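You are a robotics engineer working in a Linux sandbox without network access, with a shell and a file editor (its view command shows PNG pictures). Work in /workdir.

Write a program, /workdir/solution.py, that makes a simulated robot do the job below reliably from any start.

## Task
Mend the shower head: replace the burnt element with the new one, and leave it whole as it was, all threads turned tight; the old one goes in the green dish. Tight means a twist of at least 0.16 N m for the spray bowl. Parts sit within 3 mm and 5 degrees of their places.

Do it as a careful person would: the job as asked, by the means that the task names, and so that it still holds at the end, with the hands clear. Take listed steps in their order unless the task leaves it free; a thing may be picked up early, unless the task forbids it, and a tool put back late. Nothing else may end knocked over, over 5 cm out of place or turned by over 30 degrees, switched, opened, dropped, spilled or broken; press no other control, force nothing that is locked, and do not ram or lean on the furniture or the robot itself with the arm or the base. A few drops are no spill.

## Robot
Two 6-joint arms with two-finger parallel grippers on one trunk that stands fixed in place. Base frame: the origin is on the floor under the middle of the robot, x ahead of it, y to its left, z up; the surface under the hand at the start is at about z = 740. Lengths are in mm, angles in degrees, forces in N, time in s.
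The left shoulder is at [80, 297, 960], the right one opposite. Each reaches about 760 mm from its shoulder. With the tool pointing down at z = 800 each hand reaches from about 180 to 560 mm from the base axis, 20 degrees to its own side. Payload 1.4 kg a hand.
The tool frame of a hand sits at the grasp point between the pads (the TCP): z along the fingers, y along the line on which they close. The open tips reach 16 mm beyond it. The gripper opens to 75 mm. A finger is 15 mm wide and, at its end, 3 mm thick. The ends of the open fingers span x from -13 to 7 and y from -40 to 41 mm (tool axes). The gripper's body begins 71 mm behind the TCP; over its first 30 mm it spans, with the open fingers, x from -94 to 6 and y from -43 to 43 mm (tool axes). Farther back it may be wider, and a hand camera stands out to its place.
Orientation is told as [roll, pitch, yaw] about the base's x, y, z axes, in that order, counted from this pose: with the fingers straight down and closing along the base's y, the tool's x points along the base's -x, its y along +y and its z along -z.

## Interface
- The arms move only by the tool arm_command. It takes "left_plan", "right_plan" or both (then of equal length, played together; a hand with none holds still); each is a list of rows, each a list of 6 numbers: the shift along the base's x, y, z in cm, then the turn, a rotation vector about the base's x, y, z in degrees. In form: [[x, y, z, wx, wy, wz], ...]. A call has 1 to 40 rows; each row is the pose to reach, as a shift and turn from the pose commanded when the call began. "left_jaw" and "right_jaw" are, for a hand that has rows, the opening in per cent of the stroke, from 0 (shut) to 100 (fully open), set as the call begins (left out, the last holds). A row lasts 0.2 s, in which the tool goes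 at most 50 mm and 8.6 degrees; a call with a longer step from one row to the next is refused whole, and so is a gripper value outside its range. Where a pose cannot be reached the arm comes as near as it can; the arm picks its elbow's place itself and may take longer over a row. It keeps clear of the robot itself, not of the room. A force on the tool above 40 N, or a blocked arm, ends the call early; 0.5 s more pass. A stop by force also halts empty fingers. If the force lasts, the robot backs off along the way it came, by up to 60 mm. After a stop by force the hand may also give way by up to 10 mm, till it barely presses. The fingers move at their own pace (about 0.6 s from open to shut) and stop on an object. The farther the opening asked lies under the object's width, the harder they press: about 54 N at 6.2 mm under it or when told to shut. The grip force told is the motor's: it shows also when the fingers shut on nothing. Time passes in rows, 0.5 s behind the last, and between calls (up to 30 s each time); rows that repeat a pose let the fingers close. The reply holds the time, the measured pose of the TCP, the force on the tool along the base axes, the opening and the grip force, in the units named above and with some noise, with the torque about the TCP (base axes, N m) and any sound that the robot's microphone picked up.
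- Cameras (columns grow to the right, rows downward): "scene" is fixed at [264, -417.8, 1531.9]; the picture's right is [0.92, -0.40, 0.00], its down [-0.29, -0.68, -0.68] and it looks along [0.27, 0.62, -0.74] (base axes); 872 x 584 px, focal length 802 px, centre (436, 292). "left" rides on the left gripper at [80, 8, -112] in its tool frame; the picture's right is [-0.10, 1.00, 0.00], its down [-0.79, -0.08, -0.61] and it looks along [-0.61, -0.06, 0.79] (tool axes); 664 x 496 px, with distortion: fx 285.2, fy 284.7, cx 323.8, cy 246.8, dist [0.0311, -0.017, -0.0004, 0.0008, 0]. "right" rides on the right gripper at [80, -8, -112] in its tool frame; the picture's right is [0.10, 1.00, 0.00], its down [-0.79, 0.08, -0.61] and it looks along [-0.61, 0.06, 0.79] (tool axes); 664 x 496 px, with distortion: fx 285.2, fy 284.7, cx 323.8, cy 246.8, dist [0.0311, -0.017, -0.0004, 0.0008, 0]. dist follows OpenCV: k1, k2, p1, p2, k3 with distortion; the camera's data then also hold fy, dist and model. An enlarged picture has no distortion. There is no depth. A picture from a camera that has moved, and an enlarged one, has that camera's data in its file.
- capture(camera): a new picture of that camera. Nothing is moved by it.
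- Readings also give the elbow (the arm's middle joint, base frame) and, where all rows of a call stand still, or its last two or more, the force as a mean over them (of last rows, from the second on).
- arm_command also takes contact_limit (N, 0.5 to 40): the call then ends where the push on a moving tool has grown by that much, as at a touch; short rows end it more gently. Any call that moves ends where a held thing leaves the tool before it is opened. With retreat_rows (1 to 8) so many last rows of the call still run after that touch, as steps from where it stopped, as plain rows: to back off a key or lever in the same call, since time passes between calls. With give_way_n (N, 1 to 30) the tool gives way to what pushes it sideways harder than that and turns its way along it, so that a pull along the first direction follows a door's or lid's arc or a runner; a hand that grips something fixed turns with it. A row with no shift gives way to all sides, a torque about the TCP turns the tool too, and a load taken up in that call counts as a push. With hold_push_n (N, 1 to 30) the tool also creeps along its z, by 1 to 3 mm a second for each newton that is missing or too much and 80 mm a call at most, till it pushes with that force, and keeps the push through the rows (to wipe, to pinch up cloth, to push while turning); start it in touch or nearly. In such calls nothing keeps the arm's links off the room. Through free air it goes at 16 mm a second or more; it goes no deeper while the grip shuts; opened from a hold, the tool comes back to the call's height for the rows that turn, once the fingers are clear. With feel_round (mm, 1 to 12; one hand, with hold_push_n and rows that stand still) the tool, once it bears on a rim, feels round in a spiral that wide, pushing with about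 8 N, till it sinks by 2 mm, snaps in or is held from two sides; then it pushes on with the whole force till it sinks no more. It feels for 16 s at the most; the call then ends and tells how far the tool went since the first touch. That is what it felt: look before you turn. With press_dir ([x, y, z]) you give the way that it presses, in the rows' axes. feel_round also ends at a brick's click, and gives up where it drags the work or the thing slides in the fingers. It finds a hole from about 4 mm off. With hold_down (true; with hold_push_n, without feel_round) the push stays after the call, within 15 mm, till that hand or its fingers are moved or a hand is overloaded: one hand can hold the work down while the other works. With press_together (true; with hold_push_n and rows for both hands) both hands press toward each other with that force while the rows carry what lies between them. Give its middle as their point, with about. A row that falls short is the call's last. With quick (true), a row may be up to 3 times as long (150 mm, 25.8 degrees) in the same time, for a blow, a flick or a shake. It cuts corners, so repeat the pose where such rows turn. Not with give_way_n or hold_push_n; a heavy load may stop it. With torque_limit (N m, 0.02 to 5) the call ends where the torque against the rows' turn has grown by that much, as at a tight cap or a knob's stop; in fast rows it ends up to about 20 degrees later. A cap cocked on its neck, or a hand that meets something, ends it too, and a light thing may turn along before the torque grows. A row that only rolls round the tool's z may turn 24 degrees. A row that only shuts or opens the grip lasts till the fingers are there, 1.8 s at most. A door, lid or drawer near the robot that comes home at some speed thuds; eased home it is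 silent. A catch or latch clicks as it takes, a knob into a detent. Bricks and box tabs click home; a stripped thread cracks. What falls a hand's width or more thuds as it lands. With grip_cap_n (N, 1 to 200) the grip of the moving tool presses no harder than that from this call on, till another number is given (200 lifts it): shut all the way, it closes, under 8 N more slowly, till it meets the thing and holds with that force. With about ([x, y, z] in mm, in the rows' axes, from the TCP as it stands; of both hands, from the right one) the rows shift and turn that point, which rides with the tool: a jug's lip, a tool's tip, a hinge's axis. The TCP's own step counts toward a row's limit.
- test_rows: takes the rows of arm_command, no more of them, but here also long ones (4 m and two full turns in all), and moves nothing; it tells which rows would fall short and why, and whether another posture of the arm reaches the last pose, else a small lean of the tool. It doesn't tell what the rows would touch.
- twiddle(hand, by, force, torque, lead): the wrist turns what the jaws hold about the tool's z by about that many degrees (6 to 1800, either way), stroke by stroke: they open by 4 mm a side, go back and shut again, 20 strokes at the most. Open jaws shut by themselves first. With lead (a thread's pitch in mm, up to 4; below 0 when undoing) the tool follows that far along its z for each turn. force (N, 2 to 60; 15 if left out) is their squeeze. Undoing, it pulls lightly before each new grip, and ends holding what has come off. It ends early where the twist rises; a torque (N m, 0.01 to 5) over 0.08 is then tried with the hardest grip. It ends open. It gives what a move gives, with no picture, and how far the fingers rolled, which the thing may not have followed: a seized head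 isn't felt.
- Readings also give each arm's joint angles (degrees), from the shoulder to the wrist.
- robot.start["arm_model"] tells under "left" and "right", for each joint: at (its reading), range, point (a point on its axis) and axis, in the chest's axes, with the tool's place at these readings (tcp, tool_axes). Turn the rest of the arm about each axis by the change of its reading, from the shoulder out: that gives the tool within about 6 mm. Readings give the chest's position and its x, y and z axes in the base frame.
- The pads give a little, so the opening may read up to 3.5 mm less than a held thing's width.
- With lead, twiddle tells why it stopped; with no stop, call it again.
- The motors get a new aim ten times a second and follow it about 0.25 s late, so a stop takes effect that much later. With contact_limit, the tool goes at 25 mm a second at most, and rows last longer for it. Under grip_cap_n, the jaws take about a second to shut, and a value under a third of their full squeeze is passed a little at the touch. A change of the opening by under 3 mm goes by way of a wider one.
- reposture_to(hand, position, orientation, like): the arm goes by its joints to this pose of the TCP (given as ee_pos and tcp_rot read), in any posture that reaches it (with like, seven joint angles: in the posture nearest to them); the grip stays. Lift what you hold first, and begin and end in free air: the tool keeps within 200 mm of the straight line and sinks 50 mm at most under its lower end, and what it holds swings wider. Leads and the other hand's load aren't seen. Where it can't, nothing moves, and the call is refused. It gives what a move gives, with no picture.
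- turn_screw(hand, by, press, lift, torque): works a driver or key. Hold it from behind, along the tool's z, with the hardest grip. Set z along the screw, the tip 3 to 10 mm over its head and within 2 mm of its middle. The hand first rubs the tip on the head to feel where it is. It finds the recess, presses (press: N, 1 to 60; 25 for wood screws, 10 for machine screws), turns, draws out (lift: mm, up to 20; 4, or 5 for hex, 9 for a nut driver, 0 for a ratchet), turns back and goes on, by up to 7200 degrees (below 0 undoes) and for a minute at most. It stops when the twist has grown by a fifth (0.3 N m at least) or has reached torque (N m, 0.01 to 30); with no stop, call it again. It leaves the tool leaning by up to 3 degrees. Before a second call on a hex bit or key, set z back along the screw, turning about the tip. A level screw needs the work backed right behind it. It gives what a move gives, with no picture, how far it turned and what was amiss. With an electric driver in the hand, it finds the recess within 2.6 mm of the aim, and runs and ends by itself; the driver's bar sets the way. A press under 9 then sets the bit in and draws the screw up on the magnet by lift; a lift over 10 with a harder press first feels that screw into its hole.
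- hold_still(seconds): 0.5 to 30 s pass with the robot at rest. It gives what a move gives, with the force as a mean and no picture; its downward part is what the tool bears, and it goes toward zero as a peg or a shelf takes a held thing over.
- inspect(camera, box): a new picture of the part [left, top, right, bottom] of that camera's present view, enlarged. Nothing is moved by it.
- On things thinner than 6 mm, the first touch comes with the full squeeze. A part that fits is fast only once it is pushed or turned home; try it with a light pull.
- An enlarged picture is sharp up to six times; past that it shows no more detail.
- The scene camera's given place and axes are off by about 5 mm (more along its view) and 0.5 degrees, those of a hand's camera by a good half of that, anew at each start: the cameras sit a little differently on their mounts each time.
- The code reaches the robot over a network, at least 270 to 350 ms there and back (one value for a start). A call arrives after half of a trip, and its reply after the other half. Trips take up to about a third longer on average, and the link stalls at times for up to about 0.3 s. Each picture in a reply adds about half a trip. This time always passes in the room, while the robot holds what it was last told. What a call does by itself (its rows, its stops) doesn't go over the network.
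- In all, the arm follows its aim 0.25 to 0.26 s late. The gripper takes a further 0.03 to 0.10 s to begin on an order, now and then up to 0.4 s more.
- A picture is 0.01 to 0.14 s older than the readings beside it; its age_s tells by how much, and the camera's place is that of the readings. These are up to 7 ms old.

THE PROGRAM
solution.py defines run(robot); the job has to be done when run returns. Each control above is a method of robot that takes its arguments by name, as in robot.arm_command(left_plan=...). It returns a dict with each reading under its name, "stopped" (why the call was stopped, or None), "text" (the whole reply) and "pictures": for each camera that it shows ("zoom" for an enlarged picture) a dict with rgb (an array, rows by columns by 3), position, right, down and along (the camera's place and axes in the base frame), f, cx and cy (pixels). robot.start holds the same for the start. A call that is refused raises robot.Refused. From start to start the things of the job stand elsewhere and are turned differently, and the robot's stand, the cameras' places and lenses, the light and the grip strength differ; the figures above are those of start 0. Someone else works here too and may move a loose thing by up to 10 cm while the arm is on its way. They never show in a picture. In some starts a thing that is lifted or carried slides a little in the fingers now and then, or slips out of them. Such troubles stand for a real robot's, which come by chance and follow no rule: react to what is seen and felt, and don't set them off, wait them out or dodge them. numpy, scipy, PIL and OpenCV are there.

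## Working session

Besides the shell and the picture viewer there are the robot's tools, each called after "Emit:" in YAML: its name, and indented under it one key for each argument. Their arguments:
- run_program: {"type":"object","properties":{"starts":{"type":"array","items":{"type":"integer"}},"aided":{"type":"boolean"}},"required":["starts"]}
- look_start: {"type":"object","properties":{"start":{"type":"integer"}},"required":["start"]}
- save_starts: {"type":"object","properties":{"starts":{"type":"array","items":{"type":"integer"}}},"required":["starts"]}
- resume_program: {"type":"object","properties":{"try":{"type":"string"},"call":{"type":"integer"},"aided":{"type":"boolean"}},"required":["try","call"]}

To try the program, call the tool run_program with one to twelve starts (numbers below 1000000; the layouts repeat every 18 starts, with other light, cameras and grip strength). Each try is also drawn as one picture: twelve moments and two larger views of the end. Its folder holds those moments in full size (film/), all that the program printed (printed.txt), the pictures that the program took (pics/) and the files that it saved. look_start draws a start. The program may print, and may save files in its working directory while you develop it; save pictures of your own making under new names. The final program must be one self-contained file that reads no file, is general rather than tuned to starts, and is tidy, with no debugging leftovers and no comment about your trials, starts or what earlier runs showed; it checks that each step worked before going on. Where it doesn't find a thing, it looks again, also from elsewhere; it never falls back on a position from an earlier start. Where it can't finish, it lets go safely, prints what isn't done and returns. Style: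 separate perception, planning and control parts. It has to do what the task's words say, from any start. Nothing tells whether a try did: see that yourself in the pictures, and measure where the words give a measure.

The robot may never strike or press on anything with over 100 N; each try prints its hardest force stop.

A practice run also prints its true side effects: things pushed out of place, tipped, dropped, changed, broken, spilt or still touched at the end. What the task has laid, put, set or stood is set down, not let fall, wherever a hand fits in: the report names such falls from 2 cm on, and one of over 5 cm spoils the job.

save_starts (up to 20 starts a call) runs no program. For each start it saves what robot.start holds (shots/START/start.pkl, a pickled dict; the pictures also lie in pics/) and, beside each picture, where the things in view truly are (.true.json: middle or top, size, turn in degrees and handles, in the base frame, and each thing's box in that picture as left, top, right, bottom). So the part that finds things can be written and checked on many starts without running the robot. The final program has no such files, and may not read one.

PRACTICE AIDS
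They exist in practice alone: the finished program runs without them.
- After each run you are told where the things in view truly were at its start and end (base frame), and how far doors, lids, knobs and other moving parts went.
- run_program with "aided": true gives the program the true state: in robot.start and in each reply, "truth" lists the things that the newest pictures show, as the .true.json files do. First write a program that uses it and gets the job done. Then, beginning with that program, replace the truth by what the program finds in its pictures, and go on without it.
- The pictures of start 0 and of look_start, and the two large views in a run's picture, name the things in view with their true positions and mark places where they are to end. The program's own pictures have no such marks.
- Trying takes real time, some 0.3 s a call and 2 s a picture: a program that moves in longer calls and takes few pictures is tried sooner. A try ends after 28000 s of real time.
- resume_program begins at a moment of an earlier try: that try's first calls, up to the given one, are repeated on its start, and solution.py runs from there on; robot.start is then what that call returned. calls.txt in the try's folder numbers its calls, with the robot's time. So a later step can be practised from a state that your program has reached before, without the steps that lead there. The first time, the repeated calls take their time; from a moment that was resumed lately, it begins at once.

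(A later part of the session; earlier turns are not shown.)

```bash
cd /workdir; cat src/c_view.py src/d_find.py
```

```text
# ======================================================================================
# Perception
# ======================================================================================

MAP_BORDER = 300


def camera_of(picture):
    u, _, vt = np.linalg.svd(np.stack([picture["right"], picture["down"], picture["along"]], 1))
    return Pose(picture["position"], u @ vt)


class View:
    """One picture without distortion, with its camera. `hulls` are bodies that block the sight."""

    def __init__(self, picture, hulls=(), camera=None):
        rgb = np.ascontiguousarray(picture["rgb"])
        self.f = float(picture["f"])
        self.centre = np.array([picture["cx"], picture["cy"]], float) - 0.5
        if picture.get("dist") is not None:
            lens = np.array([[self.f, 0, self.centre[0]], [0, picture["fy"], self.centre[1]], [0, 0, 1]])
            plain = lens.copy()
            plain[1, 1] = self.f
            rgb = cv2.undistort(rgb, lens, np.asarray(picture["dist"], float), None, plain)
        self.camera = camera or camera_of(picture)
        self.rgb = rgb
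        self.size = np.array(rgb.shape[1::-1])
        self.tone = np.log(cv2.GaussianBlur(rgb.astype(np.float32), (0, 0), 0.9) + 25)
        self.maps = {}
        self.blocked = np.zeros(rgb.shape[:2], np.uint8)
        for hull in hulls:
            outline = cv2.convexHull(np.clip(self.project(hull), -2e4, 2e4).astype(np.int32))
            cv2.fillConvexPoly(self.blocked, outline, 1)

    def project(self, points):
        q = self.camera.local(points)
        return self.centre + self.f * q[..., :2] / np.maximum(q[..., 2:], 1.0)

    def rays(self, pixels):
        q = (np.asarray(pixels, float) - self.centre) / self.f
        return unit(np.concatenate([q, np.ones_like(q[..., :1])], -1) @ self.camera.R.T)

    def on_plane(self, pixels, point, normal=Z):
        """Where the rays of these pixels meet a plane."""
        rays = self.rays(pixels)
        return self.camera.p + rays * (((point - self.camera.p) @ normal) / (rays @ normal))[..., None]

    def scale(self, point):
        """Pixels per mm at a point."""
        return self.f / max(self.camera.local(point)[2], 1.0)

    def shows(self, pixels, border=2):
        inside = np.all((pixels >= border) & (pixels < self.size - 1 - border), axis=-1)
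        at = np.clip(np.round(pixels), 0, self.size - 1).astype(int)
        return inside & (self.blocked[at[..., 1], at[..., 0]] == 0)

    @staticmethod
    def sample(image, pixels):
        grid = np.asarray(pixels, np.float32).reshape(len(pixels), -1, 2)
        values = cv2.remap(image, grid, None, cv2.INTER_LINEAR, borderMode=cv2.BORDER_REPLICATE)
        return values.reshape(np.shape(pixels)[:-1] + image.shape[2:])


class Fit:
    """A pose found in a picture, and the share of the model's edges that were met there."""

    def __init__(self, pose, share=0.0, count=0):
        self.pose, self.share, self.count = pose, share, count


def visible_edges(view, shape, pose, others=(), clip=True):
    """The part's edge points that should show (in its frame) with their pixels and normals.

    Where the lighter side is known (`signed`), the normal points to it.
    """
    eye = pose.local(view.camera.p)
    points, tangents, lighter = shape.edges(eye, max(6.0 / view.scale(pose.p), 0.5))
    world = pose.at(points)
    keep = ~shape.hides(eye, points)
    for other, place in others:
        keep &= ~other.hides(place.local(view.camera.p), place.local(world), grow=1.0)
    pixels = view.project(world)
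    normals = unit(view.project(pose.at(points + 0.1 * tangents)) - pixels)[:, ::-1] * [1, -1]
    side = np.sum((view.project(pose.at(points + 0.1 * lighter)) - pixels) * normals, 1)
    normals[side < 0] *= -1
    if clip:
        keep &= view.shows(pixels)
    return points[keep], pixels[keep], normals[keep], np.any(lighter != 0, 1)[keep]


def nearest_edges(view, pixels, normals, signed, reach):
    """For each point: the offset (px) along its normal to the likeliest edge, and its contrast."""
    steps = np.arange(-int(reach) - 3, int(reach) + 4)
    across = normals[:, ::-1] * [1, -1]
    grid = (pixels[:, None, None] + steps[None, :, None, None] * normals[:, None, None]
            + np.array([-2, 0, 2])[None, None, :, None] * across[:, None, None])
    line = view.sample(view.tone, grid).mean(2)
    change = line[:, 2:] - line[:, :-2]
    rise = np.linalg.norm(change, axis=2)
    before, here, after = rise[:, :-2], rise[:, 1:-1], rise[:, 2:]
    offsets = steps[2:-2]
    merit = np.sqrt(np.minimum(here, 0.5)) * np.exp(-(offsets / (reach + 1.0)) ** 2)
    merit *= (here >= before) & (here > after) & (~signed[:, None] | (change[:, 1:-1].sum(2) > 0))
    rows, best = np.arange(len(pixels)), merit.argmax(1)
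    a, b, c = before[rows, best], here[rows, best], after[rows, best]
    between = np.clip(0.5 * (a - c) / np.minimum(a - 2 * b + c, -1e-6), -0.5, 0.5)
    return offsets[best] + between, b * (merit[rows, best] > 0)


def solve_pose(view, pose, points, targets, normals, trust, spread, prior, sway):
    """Moves the pose so that its points meet their target pixels, along the given normals.

    sway: how far the position (mm), the tilt and the spin (degrees) may lie from `prior`.
    Returns the pose and what each point misses by (px).
    """
    stiffness = 1.0 / np.array([sway[0]] * 3 + [sway[1], sway[1], sway[2]]) ** 2
    middle = Z * points[:, 2].mean()
    for _ in range(3):
        world = pose.at(points)
        miss = np.sum((targets - view.project(world)) * normals, 1)
        q = view.camera.local(world)
        pull = np.column_stack([normals, -np.sum(normals * q[:, :2], 1) / q[:, 2]]) * (view.f / q[:, 2:])
        pull = pull @ view.camera.R.T @ pose.R
        slope = np.hstack([pull, np.radians(np.cross(points - middle, pull))])
        weight = trust / (1 + (miss / spread) ** 2) ** 2 / 4.0
        drift = np.r_[pose.local(prior.at(middle)) - middle, turn_vector(pose.R.T @ prior.R)]
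        step = np.linalg.solve(slope.T @ (slope * weight[:, None]) + np.diag(stiffness),
                               slope.T @ (weight * miss) + stiffness * drift)
        pose = pose.turned(turn(pose.R @ step[3:]), pose.at(middle)).shifted(pose.R @ step[:3])
    return pose, np.sum((targets - view.project(pose.at(points))) * normals, 1)


def refine(view, shape, pose, others=(), reach=3.0, prior=None, sway=(20.0, 5.0, 0.01)):
    """Moves the pose, which may be `reach` mm off, till the model's edges lie on the picture's."""
    prior = prior or pose
    scale = view.scale(pose.at(Z * shape.height / 2))
    fit = Fit(pose)
    for span in np.geomspace(max(reach * scale, 3.0), 2.5, 6):
        points, pixels, normals, signed = visible_edges(view, shape, pose, others)
        if len(points) < 12:
            return Fit(pose)
        offsets, contrast = nearest_edges(view, pixels, normals, signed, span)
        trust = np.clip((contrast - 0.025) / 0.1, 0, 1)
        pose, miss = solve_pose(view, pose, points, pixels + offsets[:, None] * normals, normals,
                                trust, 0.3 * span, prior, sway)
        met = trust * (np.abs(miss) < max(1.0, 0.3 * scale))
        fit = Fit(pose, float(met.mean()), float(met.sum()))
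    return fit


def edge_maps(view, shrink):
    """How strongly an edge shows at or next to each pixel, for 16 directions of its lighter side."""
    tone = cv2.resize(view.tone, None, fx=1 / shrink, fy=1 / shrink, interpolation=cv2.INTER_AREA)
    gx, gy = (cv2.Sobel(tone, cv2.CV_32F, *order) / 4 for order in ((1, 0), (0, 1)))
    xx, xy, yy = (gx * gx).sum(2), (gx * gy).sum(2), (gy * gy).sum(2)
    strength = np.clip((np.sqrt(xx + yy) - 0.03) / 0.2, 0, 1)
    strength *= 1 - cv2.resize(view.blocked, tone.shape[1::-1], interpolation=cv2.INTER_NEAREST)
    direction = 0.5 * np.arctan2(2 * xy, xx - yy)
    gx, gy = gx.sum(2), gy.sum(2)
    maps = []
    for a in np.arange(16) * np.pi / 8:
        match = strength * np.cos(direction - a) ** 8 * (gx * np.cos(a) + gy * np.sin(a) > 0)
        match = cv2.GaussianBlur(cv2.dilate(match.astype(np.float32), np.ones((3, 3))), (0, 0), 0.8)
        maps.append(match - 0.5 * cv2.blur(match, (15, 15)))
    return maps + [np.maximum(maps[k], maps[k - 8]) for k in range(16)]


def search(view, shape, guesses, reach, others=(), keep=4, detail=45):
    """Slides the outline of each guessed pose over the picture; returns the best scores and poses.

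    detail: the part's radius in pixels, at most, when the picture is shrunk for this.
    """
    centre = guesses[0].at(Z * shape.height / 2)
    shrink = max(1.0, round(2 * view.scale(centre) * max(shape.radius, 20) / detail) / 2)
    n = int(np.clip(reach * view.scale(centre) / shrink, 2, MAP_BORDER / 2))
    if shrink not in view.maps:
        view.maps[shrink] = [np.pad(m, MAP_BORDER) for m in edge_maps(view, shrink)]
    found = []
    for guess in guesses:
        _, pixels, normals, signed = visible_edges(view, shape, guess, others, clip=False)
        cells = np.round((pixels + 0.5) / shrink - 0.5).astype(int) + MAP_BORDER - n
        bins = np.round(np.arctan2(normals[:, 1], normals[:, 0]) * 8 / np.pi).astype(int) % 16 + 16 * ~signed
        score = np.zeros((2 * n + 1, 2 * n + 1), np.float32)
        for (x, y), k in zip(cells, bins):
            window = view.maps[shrink][k][max(y, 0):y + 2 * n + 1, max(x, 0):x + 2 * n + 1]
            if min(x, y) >= 0 and window.shape == score.shape:
                score += window
        score /= max(len(cells), 20)
        middle = guess.at(Z * shape.height / 2)
        sight = middle - view.camera.p
        for _ in range(2):
            y, x = np.unravel_index(score.argmax(), score.shape)
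            ray = view.rays(view.project(middle) + shrink * np.array([x - n, y - n]))
            moved = guess.shifted(ray * view.f / view.scale(middle) / (ray @ view.camera.axis) - sight)
            found.append((float(score[y, x]), moved))
            score[max(y - 4, 0):y + 5, max(x - 4, 0):x + 5] = -1
    return sorted(found, key=lambda item: -item[0])[:keep]


def locate(view, shape, guess, reach, others=(), sway=(20.0, 5.0, 0.01)):
    """Finds a part that lies within `reach` mm of the guess."""
    sight = unit(guess.at(Z * shape.height / 2) - view.camera.p)
    depths = np.linspace(-1, 1, 5) * min(reach, 15.0)
    starts = search(view, shape, [guess.shifted(sight * d) for d in depths], reach, others)
    fits = [refine(view, shape, start, others, 3.0, guess, sway) for _, start in starts]
    best = max(fits, key=lambda fit: fit.count)
    return refine(view, shape, best.pose, others, 1.5, guess, sway)


def dark_spots(view, size):
    """Pixel centres of small dark spots, about `size` pixels across."""
    grey = cv2.GaussianBlur(view.rgb.astype(np.float32).mean(2), (0, 0), 0.6)
    kernel = cv2.getStructuringElement(cv2.MORPH_ELLIPSE, (int(size * 1.2) * 2 + 3,) * 2)
    ground = cv2.morphologyEx(grey, cv2.MORPH_CLOSE, kernel)
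    depth = (ground - grey) / (ground + 10)
    count, labels, stats, _ = cv2.connectedComponentsWithStats((depth > 0.18).astype(np.uint8))
    rows, columns = np.indices(grey.shape)
    mass, x, y = (np.bincount(labels.ravel(), (depth * term).ravel(), count) for term in (1, columns, rows))
    fits = (stats[:, 4] > 0.12 * size ** 2) & (stats[:, 2:4].max(1) < 2.2 * size + 2)
    spots = np.column_stack([x, y])[fits] / mass[fits, None]
    return spots[view.shows(spots)]


def fit_nozzles(view, pose):
    """Sharpens a bowl's pose, its spin included (up to the pattern's period), on its nozzles."""
    scale = view.scale(pose.at(Z * FACE))
    spots = dark_spots(view, 2.2 * scale)
    if len(spots) < 25:
        return Fit(pose)
    tree = cKDTree(spots)
    on_face = pose.local(view.on_plane(spots, pose.at(Z * FACE), pose.axis))
    on_face = on_face[np.abs(np.hypot(on_face[:, 0], on_face[:, 1]) - 32) < 14, :2]
    pattern = cKDTree(NOZZLES[:, :2])
    shifts = np.array(list(itertools.product(np.linspace(-2.4, 2.4, 7), repeat=2)))
    trials = []
    for spin in np.arange(-0.5, 0.5, 1 / 40) * NOZZLE_PERIOD:
        gaps = pattern.query((on_face - shifts[:, None]) @ turn(Z * spin)[:2, :2])[0]
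        score = np.exp(-gaps ** 2 / 1.5).sum(1)
        trials.append((score.max(), spin, shifts[score.argmax()]))
    best = Fit(pose)
    for _, spin, shift in sorted(trials, key=lambda trial: -trial[0])[:4]:
        trial = pose @ Pose([*shift, 0], turn(Z * spin))
        open_ = view.shows(view.project(trial.at(NOZZLES))) & ~BOWL.hides(trial.local(view.camera.p), NOZZLES, 0.5)
        points = NOZZLES[open_]
        if len(points) < 25:
            continue
        for spread in (1.0, 0.7, 0.4, 0.25):
            nearest = spots[tree.query(view.project(trial.at(points)))[1]]
            trial, miss = solve_pose(view, trial, np.repeat(points, 2, 0), np.repeat(nearest, 2, 0),
                                     np.tile(np.eye(2), (len(points), 1)), 1.0, spread * scale, trial, (20, 10, 10))
        met = np.linalg.norm(miss.reshape(-1, 2), axis=1) < max(0.25 * scale, 0.6)
        if met.sum() > best.count:
            best = Fit(trial, float(met.mean()), float(met.sum()))
    return best


def fit_pins(view, pose):
    """Gives an element's pose the spin (up to half a turn) at which its brass pins show."""
    rgb = cv2.GaussianBlur(view.rgb.astype(np.float32), (0, 0), 0.9)
    brass = np.clip(((rgb[..., 1] - rgb[..., 2]) / (rgb[..., 1] + 8) - 0.5) / 0.12, -1, 1)
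    eye = pose.local(view.camera.p)
    across = unit(np.cross(Z, eye))
    pin = np.array([across * x + Z * h for h in np.arange(-0.1, PIN_LENGTH, 0.2) for x in np.arange(-1.9, 2, 0.2)
                    if abs(x) < 1.2 + 0.4 * h])
    best = Fit(pose)
    for spin in np.arange(-90, 90, 1.0):
        points = np.concatenate([pin + turn(Z * spin) @ Y * y for y in (-PIN_OFFSET, PIN_OFFSET)])
        pixels = view.project(pose.at(points))
        votes = view.sample(brass, pixels) * (view.shows(pixels) & ~ELEMENT.hides(eye, points))
        if votes.sum() > max(best.count, 25):
            best = Fit(pose @ Pose(R=turn(Z * spin)), votes.sum() / np.abs(votes).sum(), votes.sum())
    return best


def fit_holes(view, pose, others=()):
    """Sharpens the housing's pose, its spin included, on the socket and its two holes."""
    fits = [refine(view, SOCKET, pose @ Pose(R=turn(Z * spin)), others, 1.2, pose, (0.7, 0.3, 12.0))
            for spin in (-8, 0, 8)]
    return max(fits, key=lambda fit: fit.count)


def is_blue(tone):
    return (tone[..., 2] - tone[..., 0] > 0.38) & (tone[..., 2] - tone[..., 1] > 0.12)


def is_red(tone):
    warm, yellow = tone[..., 0] - tone[..., 1], tone[..., 1] - tone[..., 2]
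    return (warm > 0.42) & (warm - yellow > 0.32)


def is_dull(tone):
    return np.ptp(tone, axis=-1) < 0.5


def is_green(tone):
    return (tone[..., 1] - tone[..., 0] > 0.08) & (2 * tone[..., 1] - tone[..., 0] - tone[..., 2] > 0.33)


def is_wood(tone):
    return (tone[..., 0] - tone[..., 2] > 0.45) & (tone[..., 1] - tone[..., 2] > 0.25) & (tone[..., 0] > 4.7)


def patches(view, colour, height, least):
    """Middles of the patches of a colour (over `least` mm square), laid at a height; largest first."""
    mask = (colour(view.tone) & (view.blocked == 0)).astype(np.uint8)
    _, _, stats, middles = cv2.connectedComponentsWithStats(cv2.morphologyEx(mask, cv2.MORPH_OPEN, np.ones((2, 2))))
    found = []
    for pixels, middle in zip(stats[1:, 4], middles[1:]):
        if view.rays(middle)[2] < -0.05:
            point = view.on_plane(middle, Z * height)
            area = pixels / view.scale(point) ** 2
            if area > least and np.all((point[:2] > WORK_AREA[0]) & (point[:2] < WORK_AREA[1])):
                found.append((area, point))
    return [point for _, point in sorted(found, key=lambda item: -item[0])]


def at_height(view, pose, shape, height):
    """Slides a pose along the line of sight till its middle lies at a height."""
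    middle = pose.at(Z * shape.height / 2)
    return pose.shifted(view.on_plane(view.project(middle), Z * height) - middle)


def find_handle(view, bowl):
    """The heading of the white handle under the screwed-on bowl, or None."""
    headings = np.arange(0, 360, 2.0)
    plumb = Pose(bowl.p, swing(Z, bowl.axis))
    white = np.median(view.sample(view.tone, view.project(plumb.at(0.95 * NOZZLES + Z * 2.8))), 0)

    def whiteness(across):
        strip = np.array([[r, y, 22 - BOWL_SEAT] for r in np.arange(66, 110, 4) for y in across], float)
        points = np.concatenate([strip @ turn(Z * a).T for a in headings])
        pixels, eye = view.project(plumb.at(points)), plumb.local(view.camera.p)
        seen = view.shows(pixels) & ~BOWL.hides(eye, points, 4)
        seen &= ~HOUSING.hides(eye + Z * BOWL_SEAT, points + Z * BOWL_SEAT, 4)
        tone = view.sample(view.tone, pixels) - white
        return (seen & (tone.min(1) > -0.4) & (np.ptp(tone, axis=1) < 0.25)).reshape(len(headings), -1).mean(1)

    score = whiteness((-5, 0, 5)) - whiteness((-32, 32))
    if score.max() < 0.35:
        return None
    offsets = wrap(headings - headings[score.argmax()])
    near = (np.abs(offsets) < 16) & (score > 0)
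    return headings[score.argmax()] + np.average(offsets[near], weights=score[near])


def find_dish(view, near, reach):
    """Fits the dish (origin on its floor) within `reach` of a point."""
    cell = 3.0
    span = np.arange(-reach - 90, reach + 90.1, cell)
    ground = np.stack(np.broadcast_arrays(near[0] + span, near[1] + span[:, None], BOARD_TOP + 16), -1)
    pixels = view.project(ground)
    seen = view.shows(pixels) & (view.camera.local(ground)[..., 2] > 20)
    vote = (seen * np.where(is_green(view.sample(view.tone, pixels)), 1, -1)).astype(np.float32)
    square = np.stack(np.meshgrid(*[np.arange(-30, 31) * cell] * 2), -1)
    best = (0.0, None)
    for yaw in np.arange(0, 90, 7.5):
        inside = np.linalg.norm(np.maximum(np.abs(square @ turn(Z * yaw)[:2, :2]) - 40, 0), axis=-1) < 15
        score = cv2.matchTemplate(vote, inside.astype(np.float32), cv2.TM_CCORR) / inside.sum()
        row, column = np.unravel_index(score.argmax(), score.shape)
        if score.max() > best[0]:
            best = (score.max(), Pose([*ground[row + 30, column + 30, :2], BOARD_TOP + 4], turn(Z * yaw)))
    return Fit(best[1], best[0])


def resting_poses(shape, spot, step):
    """The ways in which a part can stand or lie on a spot."""
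    lying = [turn(Z * angle) @ turn(Y * 90) for angle in np.arange(0, 360, step)]
    return [Pose(spot)] + [Pose(spot + Z * shape.radius - R @ Z * shape.height / 2, R) for R in lying]


def top_shows(view, shape, pose, colour):
    """Whether the top end of a part has a colour."""
    radius, height = shape.profile[-2]
    points = [[0, 0, height - 8]] + [turn(Z * a) @ [radius / 2, 0, height - 4] for a in (0, 90, 180, 270)]
    return colour(view.sample(view.tone, view.project(pose.at(points)))).mean() > 0.5


def likely_spots(view, shape, colour, spots):
    """Where on the board a part seems to stand or lie in a wide picture, likeliest first."""
    found = []
    for spot in spots:
        if view.camera.local(spot)[2] > 100 and view.shows(view.project(spot)):
            for score, pose in search(view, shape, resting_poses(shape, spot, 20), 45, keep=3, detail=20):
                middle = at_height(view, pose, shape, spot[2] + shape.height / 2).at(Z * shape.height / 2)
                if top_shows(view, shape, pose, colour):
                    found.append((score, middle - Z * shape.height / 2))
    found.sort(key=lambda item: -item[0])
    return [spot for k, (_, spot) in enumerate(found)
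            if all(np.linalg.norm(spot - better) > shape.radius for _, better in found[:k])]


def fit_resting(view, shape, colour, spot):
    """Fits a part that stands or lies about a spot, in an enlarged picture."""
    fits = [Fit(Pose(spot))]
    for _, start in search(view, shape, resting_poses(shape, spot, 12), 30, keep=8, detail=25):
        fit = refine(view, shape, start, reach=4.0, sway=(20.0, 15.0, 0.01))
        if top_shows(view, shape, fit.pose, colour):
            fits.append(fit)
    return max(fits, key=lambda fit: fit.share * fit.count)
```

```bash
cd /workdir; cat src/e_plan.py src/f_control.py
```

```text
# ======================================================================================
# Planning
# ======================================================================================

ARM_BASES = {"left": np.array([60.0, 300.0, 960.0]), "right": np.array([60.0, -300.0, 960.0])}
UPPER_ARM, FOREARM = 264.0, 252.2
PAD = np.array([0.0, 0.0, 8.0])        # the point of the tool frame that goes onto a part's axis


def bearing(side, point):
    return heading(np.asarray(point) - ARM_BASES[side])


def tool_yaw(side, tool):
    """The heading of a tool pose, within half a turn of the arm's own."""
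    return bearing(side, tool.p) + wrap(heading(tool.R[:, 1]) - 90 - bearing(side, tool.p))


def joint_margin(side, tool):
    """How far the arm stays from its nearest limit (mm of reach or degrees of a wrist joint)."""
    wrist = tool.at([-43.9, 0, -166.3])
    out = unit(flat(wrist - ARM_BASES[side]))
    across = np.cross(Z, out)
    pointing = unit(tool.axis - (tool.axis @ across) * across)
    span = wrist - 73.7 * pointing - ARM_BASES[side] - 20 * out
    length = min(np.linalg.norm(span), UPPER_ARM + FOREARM - 0.01)
    bend = np.arccos(np.clip((FOREARM ** 2 + length ** 2 - UPPER_ARM ** 2) / (2 * FOREARM * length), -1, 1))
    pitch = np.degrees(np.arctan2(span[2], span @ out) - bend - np.arctan2(pointing[2], pointing @ out)) - 14.15
    sideways = np.degrees(np.arcsin(tool.axis @ across))
    roll = angle_between(across - (across @ tool.axis) * tool.axis, tool.R[:, 1])
    return min(UPPER_ARM + FOREARM - np.linalg.norm(span), span @ out - 90,
               88 - abs(wrap(pitch)), 88 - abs(sideways), 118 - roll)


def grasp_pose(point, yaw, lean, roll=0.0):
    """The tool pose that has the pads at a point."""
    axes = attitude(yaw, lean, roll)
    return Pose(point - axes @ PAD, axes)


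class Body:
    """The hand and its load as upright pegs: a point of the tool frame, a radius and a depth."""

    def __init__(self, width, load=None, grip=None):
        finger = [(0, 2, 11, 7), (-10, 4, -10, 16), (-5, 13, -50, 15), (-45, 13, -50, 18), (-78, 10, -60, 16)]
        balls = [(x, side * (width / 2 + y), z, r) for x, y, z, r in finger for side in (-1, 1)]
        balls += [(87, 0, -121, 24), (40, 0, -121, 12), (-20, 0, -100, 36), (-65, 0, -100, 36), (-44, 0, -166, 45)]
        self.balls = np.array(balls, float)
        self.load, self.grip = load, grip

    def pegs(self, tool):
        """Rows of x, y, lowest z and radius."""
        radii = self.balls[:, 3]
        pegs = np.column_stack([tool.at(self.balls[:, :3]) - np.outer(radii, Z), radii])
        if self.load:
            pegs = np.vstack([pegs, load_pegs(self.load, tool @ self.grip)])
        return pegs


def load_pegs(shape, pose):
    droop = shape.radius * np.hypot(*pose.axis[:2])
    return np.array([[*(pose.at(Z * h) - Z * droop), shape.radius] for h in (0, shape.height)])


class Obstacles:
    """What stands on the board, as upright posts (x, y, top, radius), and the card behind it."""

    def __init__(self, posts=(), board=None):
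        self.posts = np.array(posts, float).reshape(-1, 4)
        self.board = board

    def gaps(self, pegs):
        """Sideways and upward gaps between each peg and each post."""
        apart = np.linalg.norm(pegs[:, None, :2] - self.posts[:, :2], axis=2)
        return apart - pegs[:, None, 3] - self.posts[:, 3], pegs[:, None, 2] - self.posts[:, 2]

    def clearance(self, pegs):
        room = np.maximum(*self.gaps(pegs)).min(initial=100.0)
        if self.board:
            room = min(room, (BOARD_SPAN[1, 0] + 15 - self.board.local(pegs[:, :3])[:, 0] - pegs[:, 3]).min())
        return room

    def lift(self, pegs, margin):
        """How far the pegs must rise to keep the margin from the board and from all posts."""
        sideways, upward = self.gaps(pegs)
        return margin - min(upward[sideways < margin + 10].min(initial=1e3), pegs[:, 2].min() - BOARD_TOP)


def between(side, start, goal, fractions):
    """Poses on the way from start to goal, swinging round the arm's base."""
    base = ARM_BASES[side]
    polar = np.array([[bearing(side, pose.p), np.linalg.norm(flat(pose.p - base)), pose.p[2] - base[2],
                       tool_yaw(side, pose)] for pose in (start, goal)])
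    first, last = (turn(-Z * yaw) @ pose.R for yaw, pose in zip(polar[:, 3], (start, goal)))
    rest = turn_vector(last @ first.T)
    poses = []
    for f in fractions:
        angle, radius, height, yaw = polar[0] + f * (polar[1] - polar[0])
        poses.append(Pose(base + turn(Z * angle) @ [radius, 0, height], turn(Z * yaw) @ turn(f * rest) @ first))
    return poses


def route(side, start, goal, body, obstacles, margin):
    """A low way over the obstacles: straight up, across and straight down, as needed."""
    sweep = np.linalg.norm(flat(goal.p - start.p)) + 2.5 * np.linalg.norm(turn_vector(goal.R @ start.R.T))
    poses = between(side, start, goal, np.linspace(0, 1, int(sweep / 12) + 2))
    needed = np.array([pose.p[2] + max(obstacles.lift(body.pegs(pose), margin), 0) for pose in poses])
    steps = np.arange(len(poses))
    sloped = (needed - 14.0 * np.maximum(np.abs(steps[:, None] - steps) - 1, 0)).max(1)
    heights = np.maximum(sloped, np.minimum(np.maximum.accumulate(needed), np.maximum.accumulate(needed[::-1])[::-1]))
    return [pose.shifted(Z * (z - pose.p[2])) for pose, z in zip(poses, heights)] + [goal]


def paced(start, poses, step, angle):
    """Poses along a way at an even pace: at most `step` mm and `angle` degrees apart."""
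    way = [start] + list(poses)
    turns = [turn_vector(b.R @ a.R.T) for a, b in zip(way, way[1:])]
    costs = [max(np.linalg.norm(b.p - a.p) / step, np.linalg.norm(w) / angle, 1e-6)
             for a, b, w in zip(way, way[1:], turns)]
    marks = np.r_[0, np.cumsum(costs)]
    result = []
    for mark in np.linspace(0, marks[-1], int(np.ceil(marks[-1])) + 1)[1:]:
        k = min(np.searchsorted(marks, mark) - 1, len(costs) - 1)
        f = (mark - marks[k]) / costs[k]
        result.append(Pose(way[k].p + f * (way[k + 1].p - way[k].p), turn(f * turns[k]) @ way[k].R))
    return result


def ease(side, poses, body, obstacles):
    """A merit of a set of tool poses: negative if one is out of reach or touches something."""
    reach = min(joint_margin(side, pose) for pose in poses) - 6
    room = min(obstacles.clearance(body.pegs(pose)) for pose in poses) - 4
    return min(reach, room) if min(reach, room) < 0 else np.sqrt(min(reach, 40)) + np.sqrt(min(room, 25))


def yaws_around(side, point, spread=115):
    return bearing(side, point) + np.arange(-spread, spread + 1, 5.0)


# ======================================================================================
# Control
# ======================================================================================

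FULL_OPENING = 75.0
BRISK, STEADY, GENTLE = (30.0, 7.0), (16.0, 5.0), (6.0, 3.0)      # mm and degrees a row
HOP = 12.0


class Trouble(Exception):
    """A step that didn't work."""


class Lost(Trouble):
    """A part is no longer where it was expected, in the hand or on the board."""


class Rig:
    """The link to the robot, with its latest readings."""

    def __init__(self, robot):
        self.robot = robot
        self.readings = dict(robot.start)
        self.sounds = ""
        self.wide = {name: View(picture) for name, picture in robot.start["pictures"].items()}

    def call(self, control, **arguments):
        try:
            reply = getattr(self.robot, control)(**arguments)
        except self.robot.Refused as refusal:
            raise Trouble(f"{control} was refused: {refusal}") from refusal
        self.readings.update(reply)
        self.sounds += "".join(line for line in reply["text"].splitlines() if line.startswith("heard"))
        return reply

    def listen(self):
        """What was heard since the last listening."""
        sounds, self.sounds = self.sounds, ""
        return sounds

    def picture(self, name, point=None, radius=None):
        """A camera's whole picture, or an enlarged one of a ball (in the camera's frame)."""
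        if point is None:
            return self.call("capture", camera=name)["pictures"][name]
        wide, depth = self.wide[name], max(point[2], 40.0)
        half = wide.size / 2 * np.clip(2 * wide.f * radius / depth / wide.size[1], 1 / 6, 1)
        middle = np.clip(wide.centre + wide.f * point[:2] / depth, half, wide.size - half)
        box = [int(round(edge)) for edge in (*(middle - half), *(middle + half))]
        return self.call("inspect", camera=name, box=box)["pictures"]["zoom"]


class SceneCamera:
    def __init__(self, rig):
        self.rig = rig

    def look(self, point=None, radius=None):
        local = None if point is None else self.rig.wide["scene"].camera.local(point)
        return View(self.rig.picture("scene", local, radius))


class Hand:
    """One arm with its gripper and camera.

    The joints read a few degrees off, so poses are levelled by `tilt`, which is taken from
    upright parts that the camera sees, and the camera's place is set right on the fingers.
    """

    def __init__(self, rig, side):
        self.rig, self.side = rig, side
        self.tilt = np.eye(3)
        self.eye = self.mount = self.pose.inverse() @ rig.wide[side].camera
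        self.load = self.grip = None

    def reading(self, name):
        return self.rig.readings[f"{self.side}_{name}"]

    @property
    def pose(self):
        axes = Rotation.from_euler("xyz", self.reading("tcp_rot"), degrees=True).as_matrix()
        return Pose(self.reading("ee_pos"), self.tilt @ axes @ FINGERS_DOWN)

    @property
    def yaw(self):
        """The heading of the fingers, counted the way that the wrist can turn."""
        return tool_yaw(self.side, self.pose)

    @property
    def width(self):
        return float(self.reading("width"))

    @property
    def held(self):
        return self.pose @ self.grip

    @property
    def body(self):
        return Body(self.width, self.load and self.load.shape, self.grip)

    def look(self, point=None, radius=None, masked=True):
        local = None if point is None else (self.pose @ self.eye).local(point)
        picture = self.rig.picture(self.side, local, radius)
        tool = camera_of(picture) @ self.mount.inverse()
        self.rig.readings[f"{self.side}_ee_pos"] = tool.p
        self.rig.readings[f"{self.side}_tcp_rot"] = Rotation.from_matrix(tool.R @ FINGERS_DOWN).as_euler("xyz", True)
        hulls = [self.pose.at(hull) for hull in hand_hulls(self.width)] if masked else []
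        return View(picture, hulls, self.pose @ self.eye)

    def calibrate(self):
        """Finds where the camera really sits, from the outline of the open fingers."""
        view = self.look(self.pose.at(Z * -12), 50, masked=False)
        fit = locate(view, finger_outline(FULL_OPENING), self.pose, 8, sway=(4, 0.05, 0.05))
        if fit.share > 0.6:
            self.eye = fit.pose.inverse() @ view.camera
        return fit.share > 0.6

    def level(self, upright, *others):
        """Takes a part that stands upright as the plumb line; returns the poses set right."""
        correction = swing(upright.axis, Z)
        self.tilt = correction @ self.tilt
        return [pose.turned(correction, self.pose.p) for pose in (upright, *others)]

    def play(self, poses, origin=None, **options):
        """Plays poses as rows, counted from `origin` (the present pose). Returns why it stopped."""
        origin = origin or self.pose
        for first in range(0, len(poses), 40):
            rows = [[*map(float, (pose.p - origin.p) / 10), *map(float, turn_vector(pose.R @ origin.R.T))]
                    for pose in poses[first:first + 40]]
            reply = self.rig.call("arm_command", **{f"{self.side}_plan": rows}, **options)
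            if reply["stopped"]:
                return reply["stopped"]
            origin = poses[first:first + 40][-1]
        return None

    def follow(self, *legs, pace=STEADY, origin=None, opening=None, **options):
        """Goes along legs, each a list of poses, at an even pace and comes to rest."""
        if opening is not None:
            options[f"{self.side}_jaw"] = float(np.clip(100 * opening / FULL_OPENING, 0, 100))
        rows = [origin or self.pose]
        for leg in legs:
            rows += paced(rows[-1], leg, *pace)
        stop = self.play(rows[1:] + rows[-1:], origin, **options)
        if self.load and self.width < self.load.width - 8:
            part, self.load = self.load, None
            part.lose(self.held)
            raise Lost(f"the {part.name} slipped out of the fingers")
        return stop

    def hop(self, goal, *before, pace=GENTLE, **options):
        """Goes to a pose nearby, always with the same descent: the joints' friction then acts alike."""
        up = HOP * unit(Z - 0.25 * unit(flat(goal.p - ARM_BASES[self.side])))
        start = before[-1][-1] if before else self.pose
        rise = [start.shifted(Z * max(goal.p[2] + up[2] - start.p[2], 0))]
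        descent = [[goal.shifted(up * share)] for share in (1, 0.55, 0.25, 0.1, 0)]
        return self.follow(*before, rise, *descent, pace=pace, **options)

    def shift(self, offset, pace=GENTLE, **options):
        return self.follow([self.pose.shifted(offset)], pace=pace, **options)

    def travel(self, goal, obstacles, margin=25.0, pace=BRISK, opening=None):
        """Goes to a pose over whatever stands in the way."""
        body = self.body if opening is None else Body(max(opening, self.width))
        stop = self.follow(route(self.side, self.pose, goal, body, obstacles, margin), pace=pace, opening=opening)
        if np.linalg.norm(self.pose.p - goal.p) > 30:
            raise Trouble(f"the {self.side} hand didn't get to its goal ({stop or 'out of reach'})")

    def turn_along(self, way, rise, **options):
        """Turns the hand round a knob along a rehearsed way, rising meanwhile."""
        poses = []
        for f in np.linspace(0, len(way) - 1, 40):
            k = min(int(f), len(way) - 2)
            a, b = way[k], way[k + 1]
            axes = turn((f - k) * turn_vector(b.R @ a.R.T)) @ a.R
            pad = a.at(PAD) + (f - k) * (b.at(PAD) - a.at(PAD)) + Z * rise * f / (len(way) - 1)
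            poses.append(Pose(pad - axes @ PAD, axes))
        return self.follow(poses[1:], origin=poses[0], **options)

    def holding(self, place):
        """The tool pose that has the load at a pose."""
        return place @ self.grip.inverse()

    def standing_on(self, spot, yaw):
        """The load's pose when it stands on a spot, with the hand at a yaw."""
        return Pose(spot, turn(Z * (yaw - self.yaw)) @ swing(self.held.axis, Z) @ self.held.R)

    def lying_on(self, spot, yaw):
        axes = turn(Z * (yaw - self.yaw)) @ swing(self.held.axis, flat(self.held.axis)) @ self.held.R
        return Pose(spot + Z * self.load.shape.radius - axes @ Z * self.load.shape.height / 2, axes)

    def open(self, opening):
        self.load = None
        self.follow([self.pose], opening=opening)

    def close(self, force):
        self.follow([self.pose], opening=0, grip_cap_n=float(force))

    def press(self, force, seconds=1.0, **options):
        """Creeps straight down till the tool pushes with a force."""
        return self.play([self.pose] * int(seconds * 5), hold_push_n=float(force), press_dir=[0, 0, -1], **options)
```

```bash
cd /workdir; cat src/g_bench.py
```

```text
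# ======================================================================================
# Handling: finding, taking and putting down parts
# ======================================================================================

Grasp = namedtuple("Grasp", "yaw lean hold", defaults=(None, None))


class Part:
    """A part: its shape and colour, how it is held, and where it was last seen."""

    def __init__(self, name, shape, colour=None, hold=0.0, width=0.0, lean=30.0, force=40.0):
        self.name, self.shape, self.colour = name, shape, colour
        self.hold, self.width, self.lean, self.force = hold, width, lean, force
        self.place, self.missing = None, False

    @property
    def middle(self):
        return self.place.at(Z * self.shape.height / 2)

    @property
    def opening(self):
        return min(self.width + (16 if self.place.lying else 24), FULL_OPENING)

    def lose(self, last_place):
        self.place, self.missing = last_place, True

    def tool(self, grasp, lift=0.0):
        """The tool pose of a grasp, whose yaw and lean count as if the part were first stood upright.

        For a lying part the yaw counts from the heading of its top.
        """
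        point = self.place.at(Z * (grasp.hold or self.hold))
        pose = grasp_pose(point, grasp.yaw + self.place.lying * heading(self.place.axis), grasp.lean or self.lean)
        if self.place.tilt > 8:
            pose = pose.turned(swing(Z, self.place.axis), point)
            lift += 2 + 12 * abs(pose.R[2, 1])
        return pose.shifted(Z * lift)

    def grasps(self, side, any_way):
        """The grasps to choose from; unless `any_way`, those with which it can be held upright."""
        if not self.place.lying:
            return [Grasp(yaw, lean) for yaw in yaws_around(side, self.place.p) for lean in np.arange(self.lean, 61, 6)]
        if not any_way:
            return [Grasp(yaw, lean) for yaw in (0, -10, 10) for lean in (54, 60, 66)]
        return [Grasp(yaw, lean + slant, hold) for yaw, lean in ((0, 90), (180, -90))
                for slant in (-15, 0, 15, 30, 45) for hold in (self.hold, self.shape.height / 2)]


class Bench:
    """Both hands and what they know of the work board."""

    def __init__(self, robot):
        self.rig = Rig(robot)
        self.hands = self.left, self.right = Hand(self.rig, "left"), Hand(self.rig, "right")
        self.scene = SceneCamera(self.rig)
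        self.housing = Part("housing", HOUSING)
        self.bowl = Part("spray bowl", BOWL, is_blue, hold=69.5, width=33, lean=32)
        self.chamber = Part("chamber", CHAMBER, is_dull, hold=46, width=53, force=30)
        self.burnt = Part("burnt element", ELEMENT, is_dull, hold=43.5, width=31, force=45)
        self.new = Part("new element", ELEMENT, is_red, hold=43.5, width=31, lean=54, force=45)
        self.parts = [self.bowl, self.chamber, self.burnt, self.new]
        self.dish = None
        self.clutter = []

    # ---- what is where

    def unheld(self):
        return [part for part in self.parts if part.place and part not in (self.left.load, self.right.load)]

    def obstacles(self, *without):
        housing = self.housing.place
        if housing is None:
            return Obstacles([(*WORK_AREA.mean(0), BOARD_TOP + 115, 600)])
        posts = [(*housing.p[:2], BOARD_TOP + RIM, 53)] + [(*point[:2], BOARD_TOP + 12, 25) for point in self.clutter]
        posts += [(*housing.at([x, y, 0])[:2], BOARD_TOP + 33, radius) for x, y, radius in CRADLE]
        if self.dish:
            posts += [(*self.dish.at([x, y, 0])[:2], BOARD_TOP + 22, 34) for x in (-28, 28) for y in (-28, 28)]
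        for part in self.unheld():
            if part not in without:
                droop = part.shape.radius * np.hypot(*part.place.axis[:2])
                posts += [(*(part.place.at(Z * h) + Z * droop), part.shape.radius) for h in (0, part.shape.height)]
        return Obstacles(posts, housing)

    def from_housing(self, point):
        return np.linalg.norm(flat(point - self.housing.place.p))

    def at_housing(self, part):
        return self.from_housing(part.middle) < 45

    def board_spots(self, xs, ys):
        """Points of the board, given from the housing."""
        return [flat(self.housing.place.at([x, y, 0])) + Z * BOARD_TOP for x in xs for y in ys]

    def note_head(self, housing):
        """Notes the place of the closed shower head and of what is in it."""
        self.housing.place = housing
        self.chamber.place, self.burnt.place = housing.shifted(Z * FLOOR), housing.shifted(Z * ELEMENT_SEAT)

    # ---- searching

    def rest(self, hand):
        outward = 1 if hand is self.left else -1
        goal = Pose([165, 500 * outward, 960], attitude(60 * outward, 5))
        hand.tilt = np.eye(3)
        if hand.load is None and np.linalg.norm(hand.pose.p - goal.p) > 30:
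            hand.travel(goal, self.obstacles(), 30, opening=FULL_OPENING)

    def views(self):
        """Cameras to search with, from one place after another."""
        for hand in self.hands:
            self.rest(hand)
        yield self.scene
        for hand, y in ((self.left, 340), (self.left, 130), (self.right, -90), (self.right, 60)):
            if hand.load is None:
                target = np.array([500.0, y, BOARD_TOP])
                yaw = bearing(hand.side, target)
                hand.travel(Pose(target + turn(Z * yaw) @ [-110, 0, 170], attitude(yaw, 5)), self.obstacles(), 30)
                yield hand
                self.rest(hand)
        yield self.scene

    def find_shower_head(self):
        for camera in self.views():
            wide = camera.look()
            for knob in patches(wide, is_blue, BOARD_TOP + 102, 120)[:3]:
                guess = Pose([*knob[:2], BOARD_TOP + BOWL_SEAT])
                view = camera.look(guess.at(Z * 20), 125)
                fit = locate(view, BOWL, guess, 45)
                handle = find_handle(view, fit.pose) if fit.share > 0.4 else None
                if handle is not None:
                    self.bowl.place = Pose(at_height(view, fit.pose, BOWL, guess.p[2] + BOWL.height / 2).p)
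                    self.note_head(Pose(self.bowl.place.p - Z * BOWL_SEAT, turn(Z * handle)))
                    low, high = BOARD_SPAN + [[30, 30], [-30, -30]]
                    wood = ((point, self.housing.place.local(point)[:2])
                            for point in patches(wide, is_wood, BOARD_TOP + 8, 400))
                    self.clutter = [point for point, at in wood
                                    if np.all((at > low) & (at < high)) and np.linalg.norm(at) > 125]
                    return
        raise Trouble("the shower head isn't to be seen")

    def see_dish(self, camera):
        """Looks for the dish: near its last place if it has one, else anywhere."""
        view = camera.look()
        for near in [self.dish.p] if self.dish else patches(view, is_green, BOARD_TOP + 16, 1500)[:2]:
            fit = find_dish(view, near, 130)
            if fit.share > 0.45:
                self.dish = fit.pose
                return True
        return False

    def hunt(self, part):
        """Searches the whole board for a part, standing or lying."""
        spots = self.board_spots(range(-180, 181, 60), range(-360, 361, 60))
        for camera in self.views():
            for spot in likely_spots(camera.look(), part.shape, part.colour, spots)[:4]:
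                view = camera.look(spot + Z * part.shape.height / 2, part.shape.height + 25)
                fit = fit_resting(view, part.shape, part.colour, spot)
                if fit.share < 0.55:
                    continue
                height = BOARD_TOP + (part.shape.radius if fit.pose.lying else part.shape.height / 2)
                part.place = at_height(view, fit.pose, part.shape, height + BOWL_SEAT)
                if not self.at_housing(part):
                    part.place = at_height(view, fit.pose, part.shape, height)
                part.missing = False
                return
        raise Trouble(f"the {part.name} isn't to be seen")

    def find(self, part):
        if part.missing or part.place is None:
            self.hunt(part)
        return part

    # ---- looking closely

    def close_look(self, hand, part, guess, reach, sway):
        """Fits a part's shape in an enlarged picture of the place where it should be."""
        view = hand.look(guess.at(Z * part.shape.height * 0.55), 1.3 * max(part.shape.radius, 26) + reach)
        fit = locate(view, part.shape, hand.held if hand.load is part else guess, reach, sway=sway)
        return fit_nozzles(view, fit.pose) if part is self.bowl else fit

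    def sight(self, hand, part, reach=8.0):
        """Looks at a part near its last place and notes where it is."""
        fit = self.close_look(hand, part, part.place, reach, (20.0, 5.0, 0.01))
        if fit.share < 0.45:
            part.missing = part is not self.housing
            raise Lost(f"the {part.name} isn't where it was")
        part.place = hand.level(fit.pose)[0] if fit.pose.tilt < 8 else fit.pose

    def check_grip(self, hand):
        """Looks at the held part and notes how it sits in the fingers."""
        for reach in (8.0, 20.0):
            fit = self.close_look(hand, hand.load, hand.held, reach, (10.0, 10.0, 0.01))
            if fit.share > 0.4:
                hand.grip = hand.pose.inverse() @ fit.pose
                return
        raise Trouble(f"the {hand.load.name} can't be made out in the fingers")

    # ---- taking

    def best_grasp(self, hand, part, limit=None, any_way=False):
        """The easiest grasp and its merit; `limit` caps the merit of a tool pose."""
        inside = [other for other in self.unheld() if np.linalg.norm(flat(other.middle - part.middle)) < 25]
        body, obstacles = Body(part.opening), self.obstacles(part, *inside)
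        plans = []
        for grasp in part.grasps(hand.side, any_way):
            tool = part.tool(grasp)
            merit = min(ease(hand.side, [tool, tool.shifted(Z * 50)], body, obstacles), limit(tool) if limit else 99)
            awkward = (abs(tool_yaw(hand.side, tool) - bearing(hand.side, tool.p)) / 200 + 10 * abs(tool.R[2, 1])
                       + angle_between(tool.axis, -Z) / 40)
            plans.append((merit - awkward, grasp, merit))
        return max(plans, key=lambda plan: plan[0])[1:]

    def home_in(self, hand, part, grasp, lift=0.0, within=1.5, opening=None):
        """Brings the open fingers to a part, or over it, by sight."""
        for attempt in range(5):
            goal = part.tool(grasp, lift)
            if attempt and np.linalg.norm(goal.p - hand.pose.p) < within + 0.2 * attempt:
                return
            hand.hop(goal, opening=opening)
            if hand.reading("wrist_force")[2] > 12:
                hand.shift(Z * 20)
            self.sight(hand, part)

    def reach_for(self, hand, part, grasp):
        """Comes from afar to just over a part."""
        hand.travel(part.tool(grasp, 45), self.obstacles(), opening=FULL_OPENING)
        self.sight(hand, part, 35)
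        self.home_in(hand, part, grasp, 22, 3.0, part.opening)

    def come_to(self, hand, part, limit=None, any_way=False):
        """Brings the open fingers round a part; one that lies badly for this is first moved aside."""
        grasp, merit = self.best_grasp(hand, self.find(part), limit, any_way)
        if merit < 0 and not self.at_housing(part):
            merits = {other: self.best_grasp(other, part, any_way=True)[1] for other in self.hands}
            mover = hand if merits[hand] > 0 else max(merits, key=merits.get)
            if merits[mover] > merit + 2:
                self.move_aside(mover, part, hand)
                grasp, _ = self.best_grasp(hand, part, limit, any_way)
        self.reach_for(hand, part, grasp)
        self.home_in(hand, part, grasp)

    def take(self, hand, part):
        hand.close(part.force)
        if abs(hand.width - part.width) > 5:
            self.let_go(hand, part)
            part.lose(part.place)
            raise Lost(f"the fingers missed the {part.name}")
        hand.load, hand.grip = part, hand.pose.inverse() @ part.place

    def stand_up(self, hand):
        """Lifts a part that was taken lying and turns it upright."""
        if hand.held.lying:
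            above = hand.standing_on(hand.held.p + Z * 25, bearing(hand.side, hand.held.p))
            hand.travel(hand.holding(above), self.obstacles(), 16, STEADY)

    def fetch(self, hand, part, limit=None):
        """Takes a part, wherever it is, and holds it upright."""
        if hand.load is not part:
            self.come_to(hand, part, limit)
            self.take(hand, part)
        self.stand_up(hand)

    # ---- putting down

    def let_go(self, hand, part, lift=30.0):
        hand.open(part.opening)
        hand.shift(Z * lift, STEADY)

    def parking_place(self, hand, taker):
        """Where to stand the hand's load, out of the way of the work and in reach of `taker`."""
        part, obstacles = hand.load, self.obstacles()

        def merit(spot):
            tools = {side: grasp_pose(spot + Z * part.hold, bearing(side, spot), part.lean)
                     for side in (hand.side, taker.side)}
            away = self.from_housing(spot)
            return (min(obstacles.clearance(load_pegs(part.shape, Pose(spot))) - 55, 0)
                    + min(away - part.shape.radius - 175, 0) - away / 20
                    + min(35, *(joint_margin(side, tool) for side, tool in tools.items()))
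                    + min(obstacles.clearance(hand.body.pegs(tools[hand.side])), 30))
        spot = max(self.board_spots(range(-40, 161, 20), range(-280, 281, 20)), key=merit)
        return hand.standing_on(spot, bearing(hand.side, spot))

    def laying_place(self, hand, taker):
        """Where to lay the hand's load so that `taker` can take it and stand it up."""
        part, obstacles = hand.load, self.obstacles()
        body, trial = Body(part.width + 16), copy.copy(part)

        def merit(place):
            trial.place = place
            taking = ease(taker.side, [trial.tool(Grasp(0, 60), lift) for lift in (0, 50)], body, obstacles)
            laying = ease(hand.side, [hand.holding(place).shifted(Z * lift) for lift in (0, 40)], body, obstacles)
            return min(taking, laying) - np.linalg.norm(place.p - hand.held.p) / 150
        spots = [spot for spot in self.board_spots(range(-70, 141, 30), range(-300, 301, 30))
                 if obstacles.clearance(np.array([[*spot, part.shape.height / 2]])) > 22]
        return max((hand.lying_on(spot, yaw) for spot in spots for yaw in yaws_around(hand.side, spot)[::3]), key=merit)

    def put_down(self, hand, place):
        """Sets the held part down at a pose and lets go."""
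        part = hand.load
        hand.travel(hand.holding(place).shifted(Z * 16), self.obstacles(), 14, STEADY)
        self.check_grip(hand)
        hand.follow([hand.holding(place).shifted(Z * 10)], pace=GENTLE)
        hand.press(2, 3.0)
        part.place = hand.held
        self.let_go(hand, part)
        self.sight(hand, part, 12)

    def put_aside(self, hand, taker):
        self.put_down(hand, (self.laying_place if hand.held.lying else self.parking_place)(hand, taker))
        if hand is not taker:
            self.rest(hand)

    def move_aside(self, mover, part, taker):
        """Takes a part in whatever way is easiest and puts it where `taker` gets at it."""
        if mover is not taker:
            self.rest(taker)
        grasp, _ = self.best_grasp(mover, part, any_way=True)
        self.reach_for(mover, part, grasp)
        self.home_in(mover, part, grasp)
        self.take(mover, part)
        self.put_aside(mover, taker)
```

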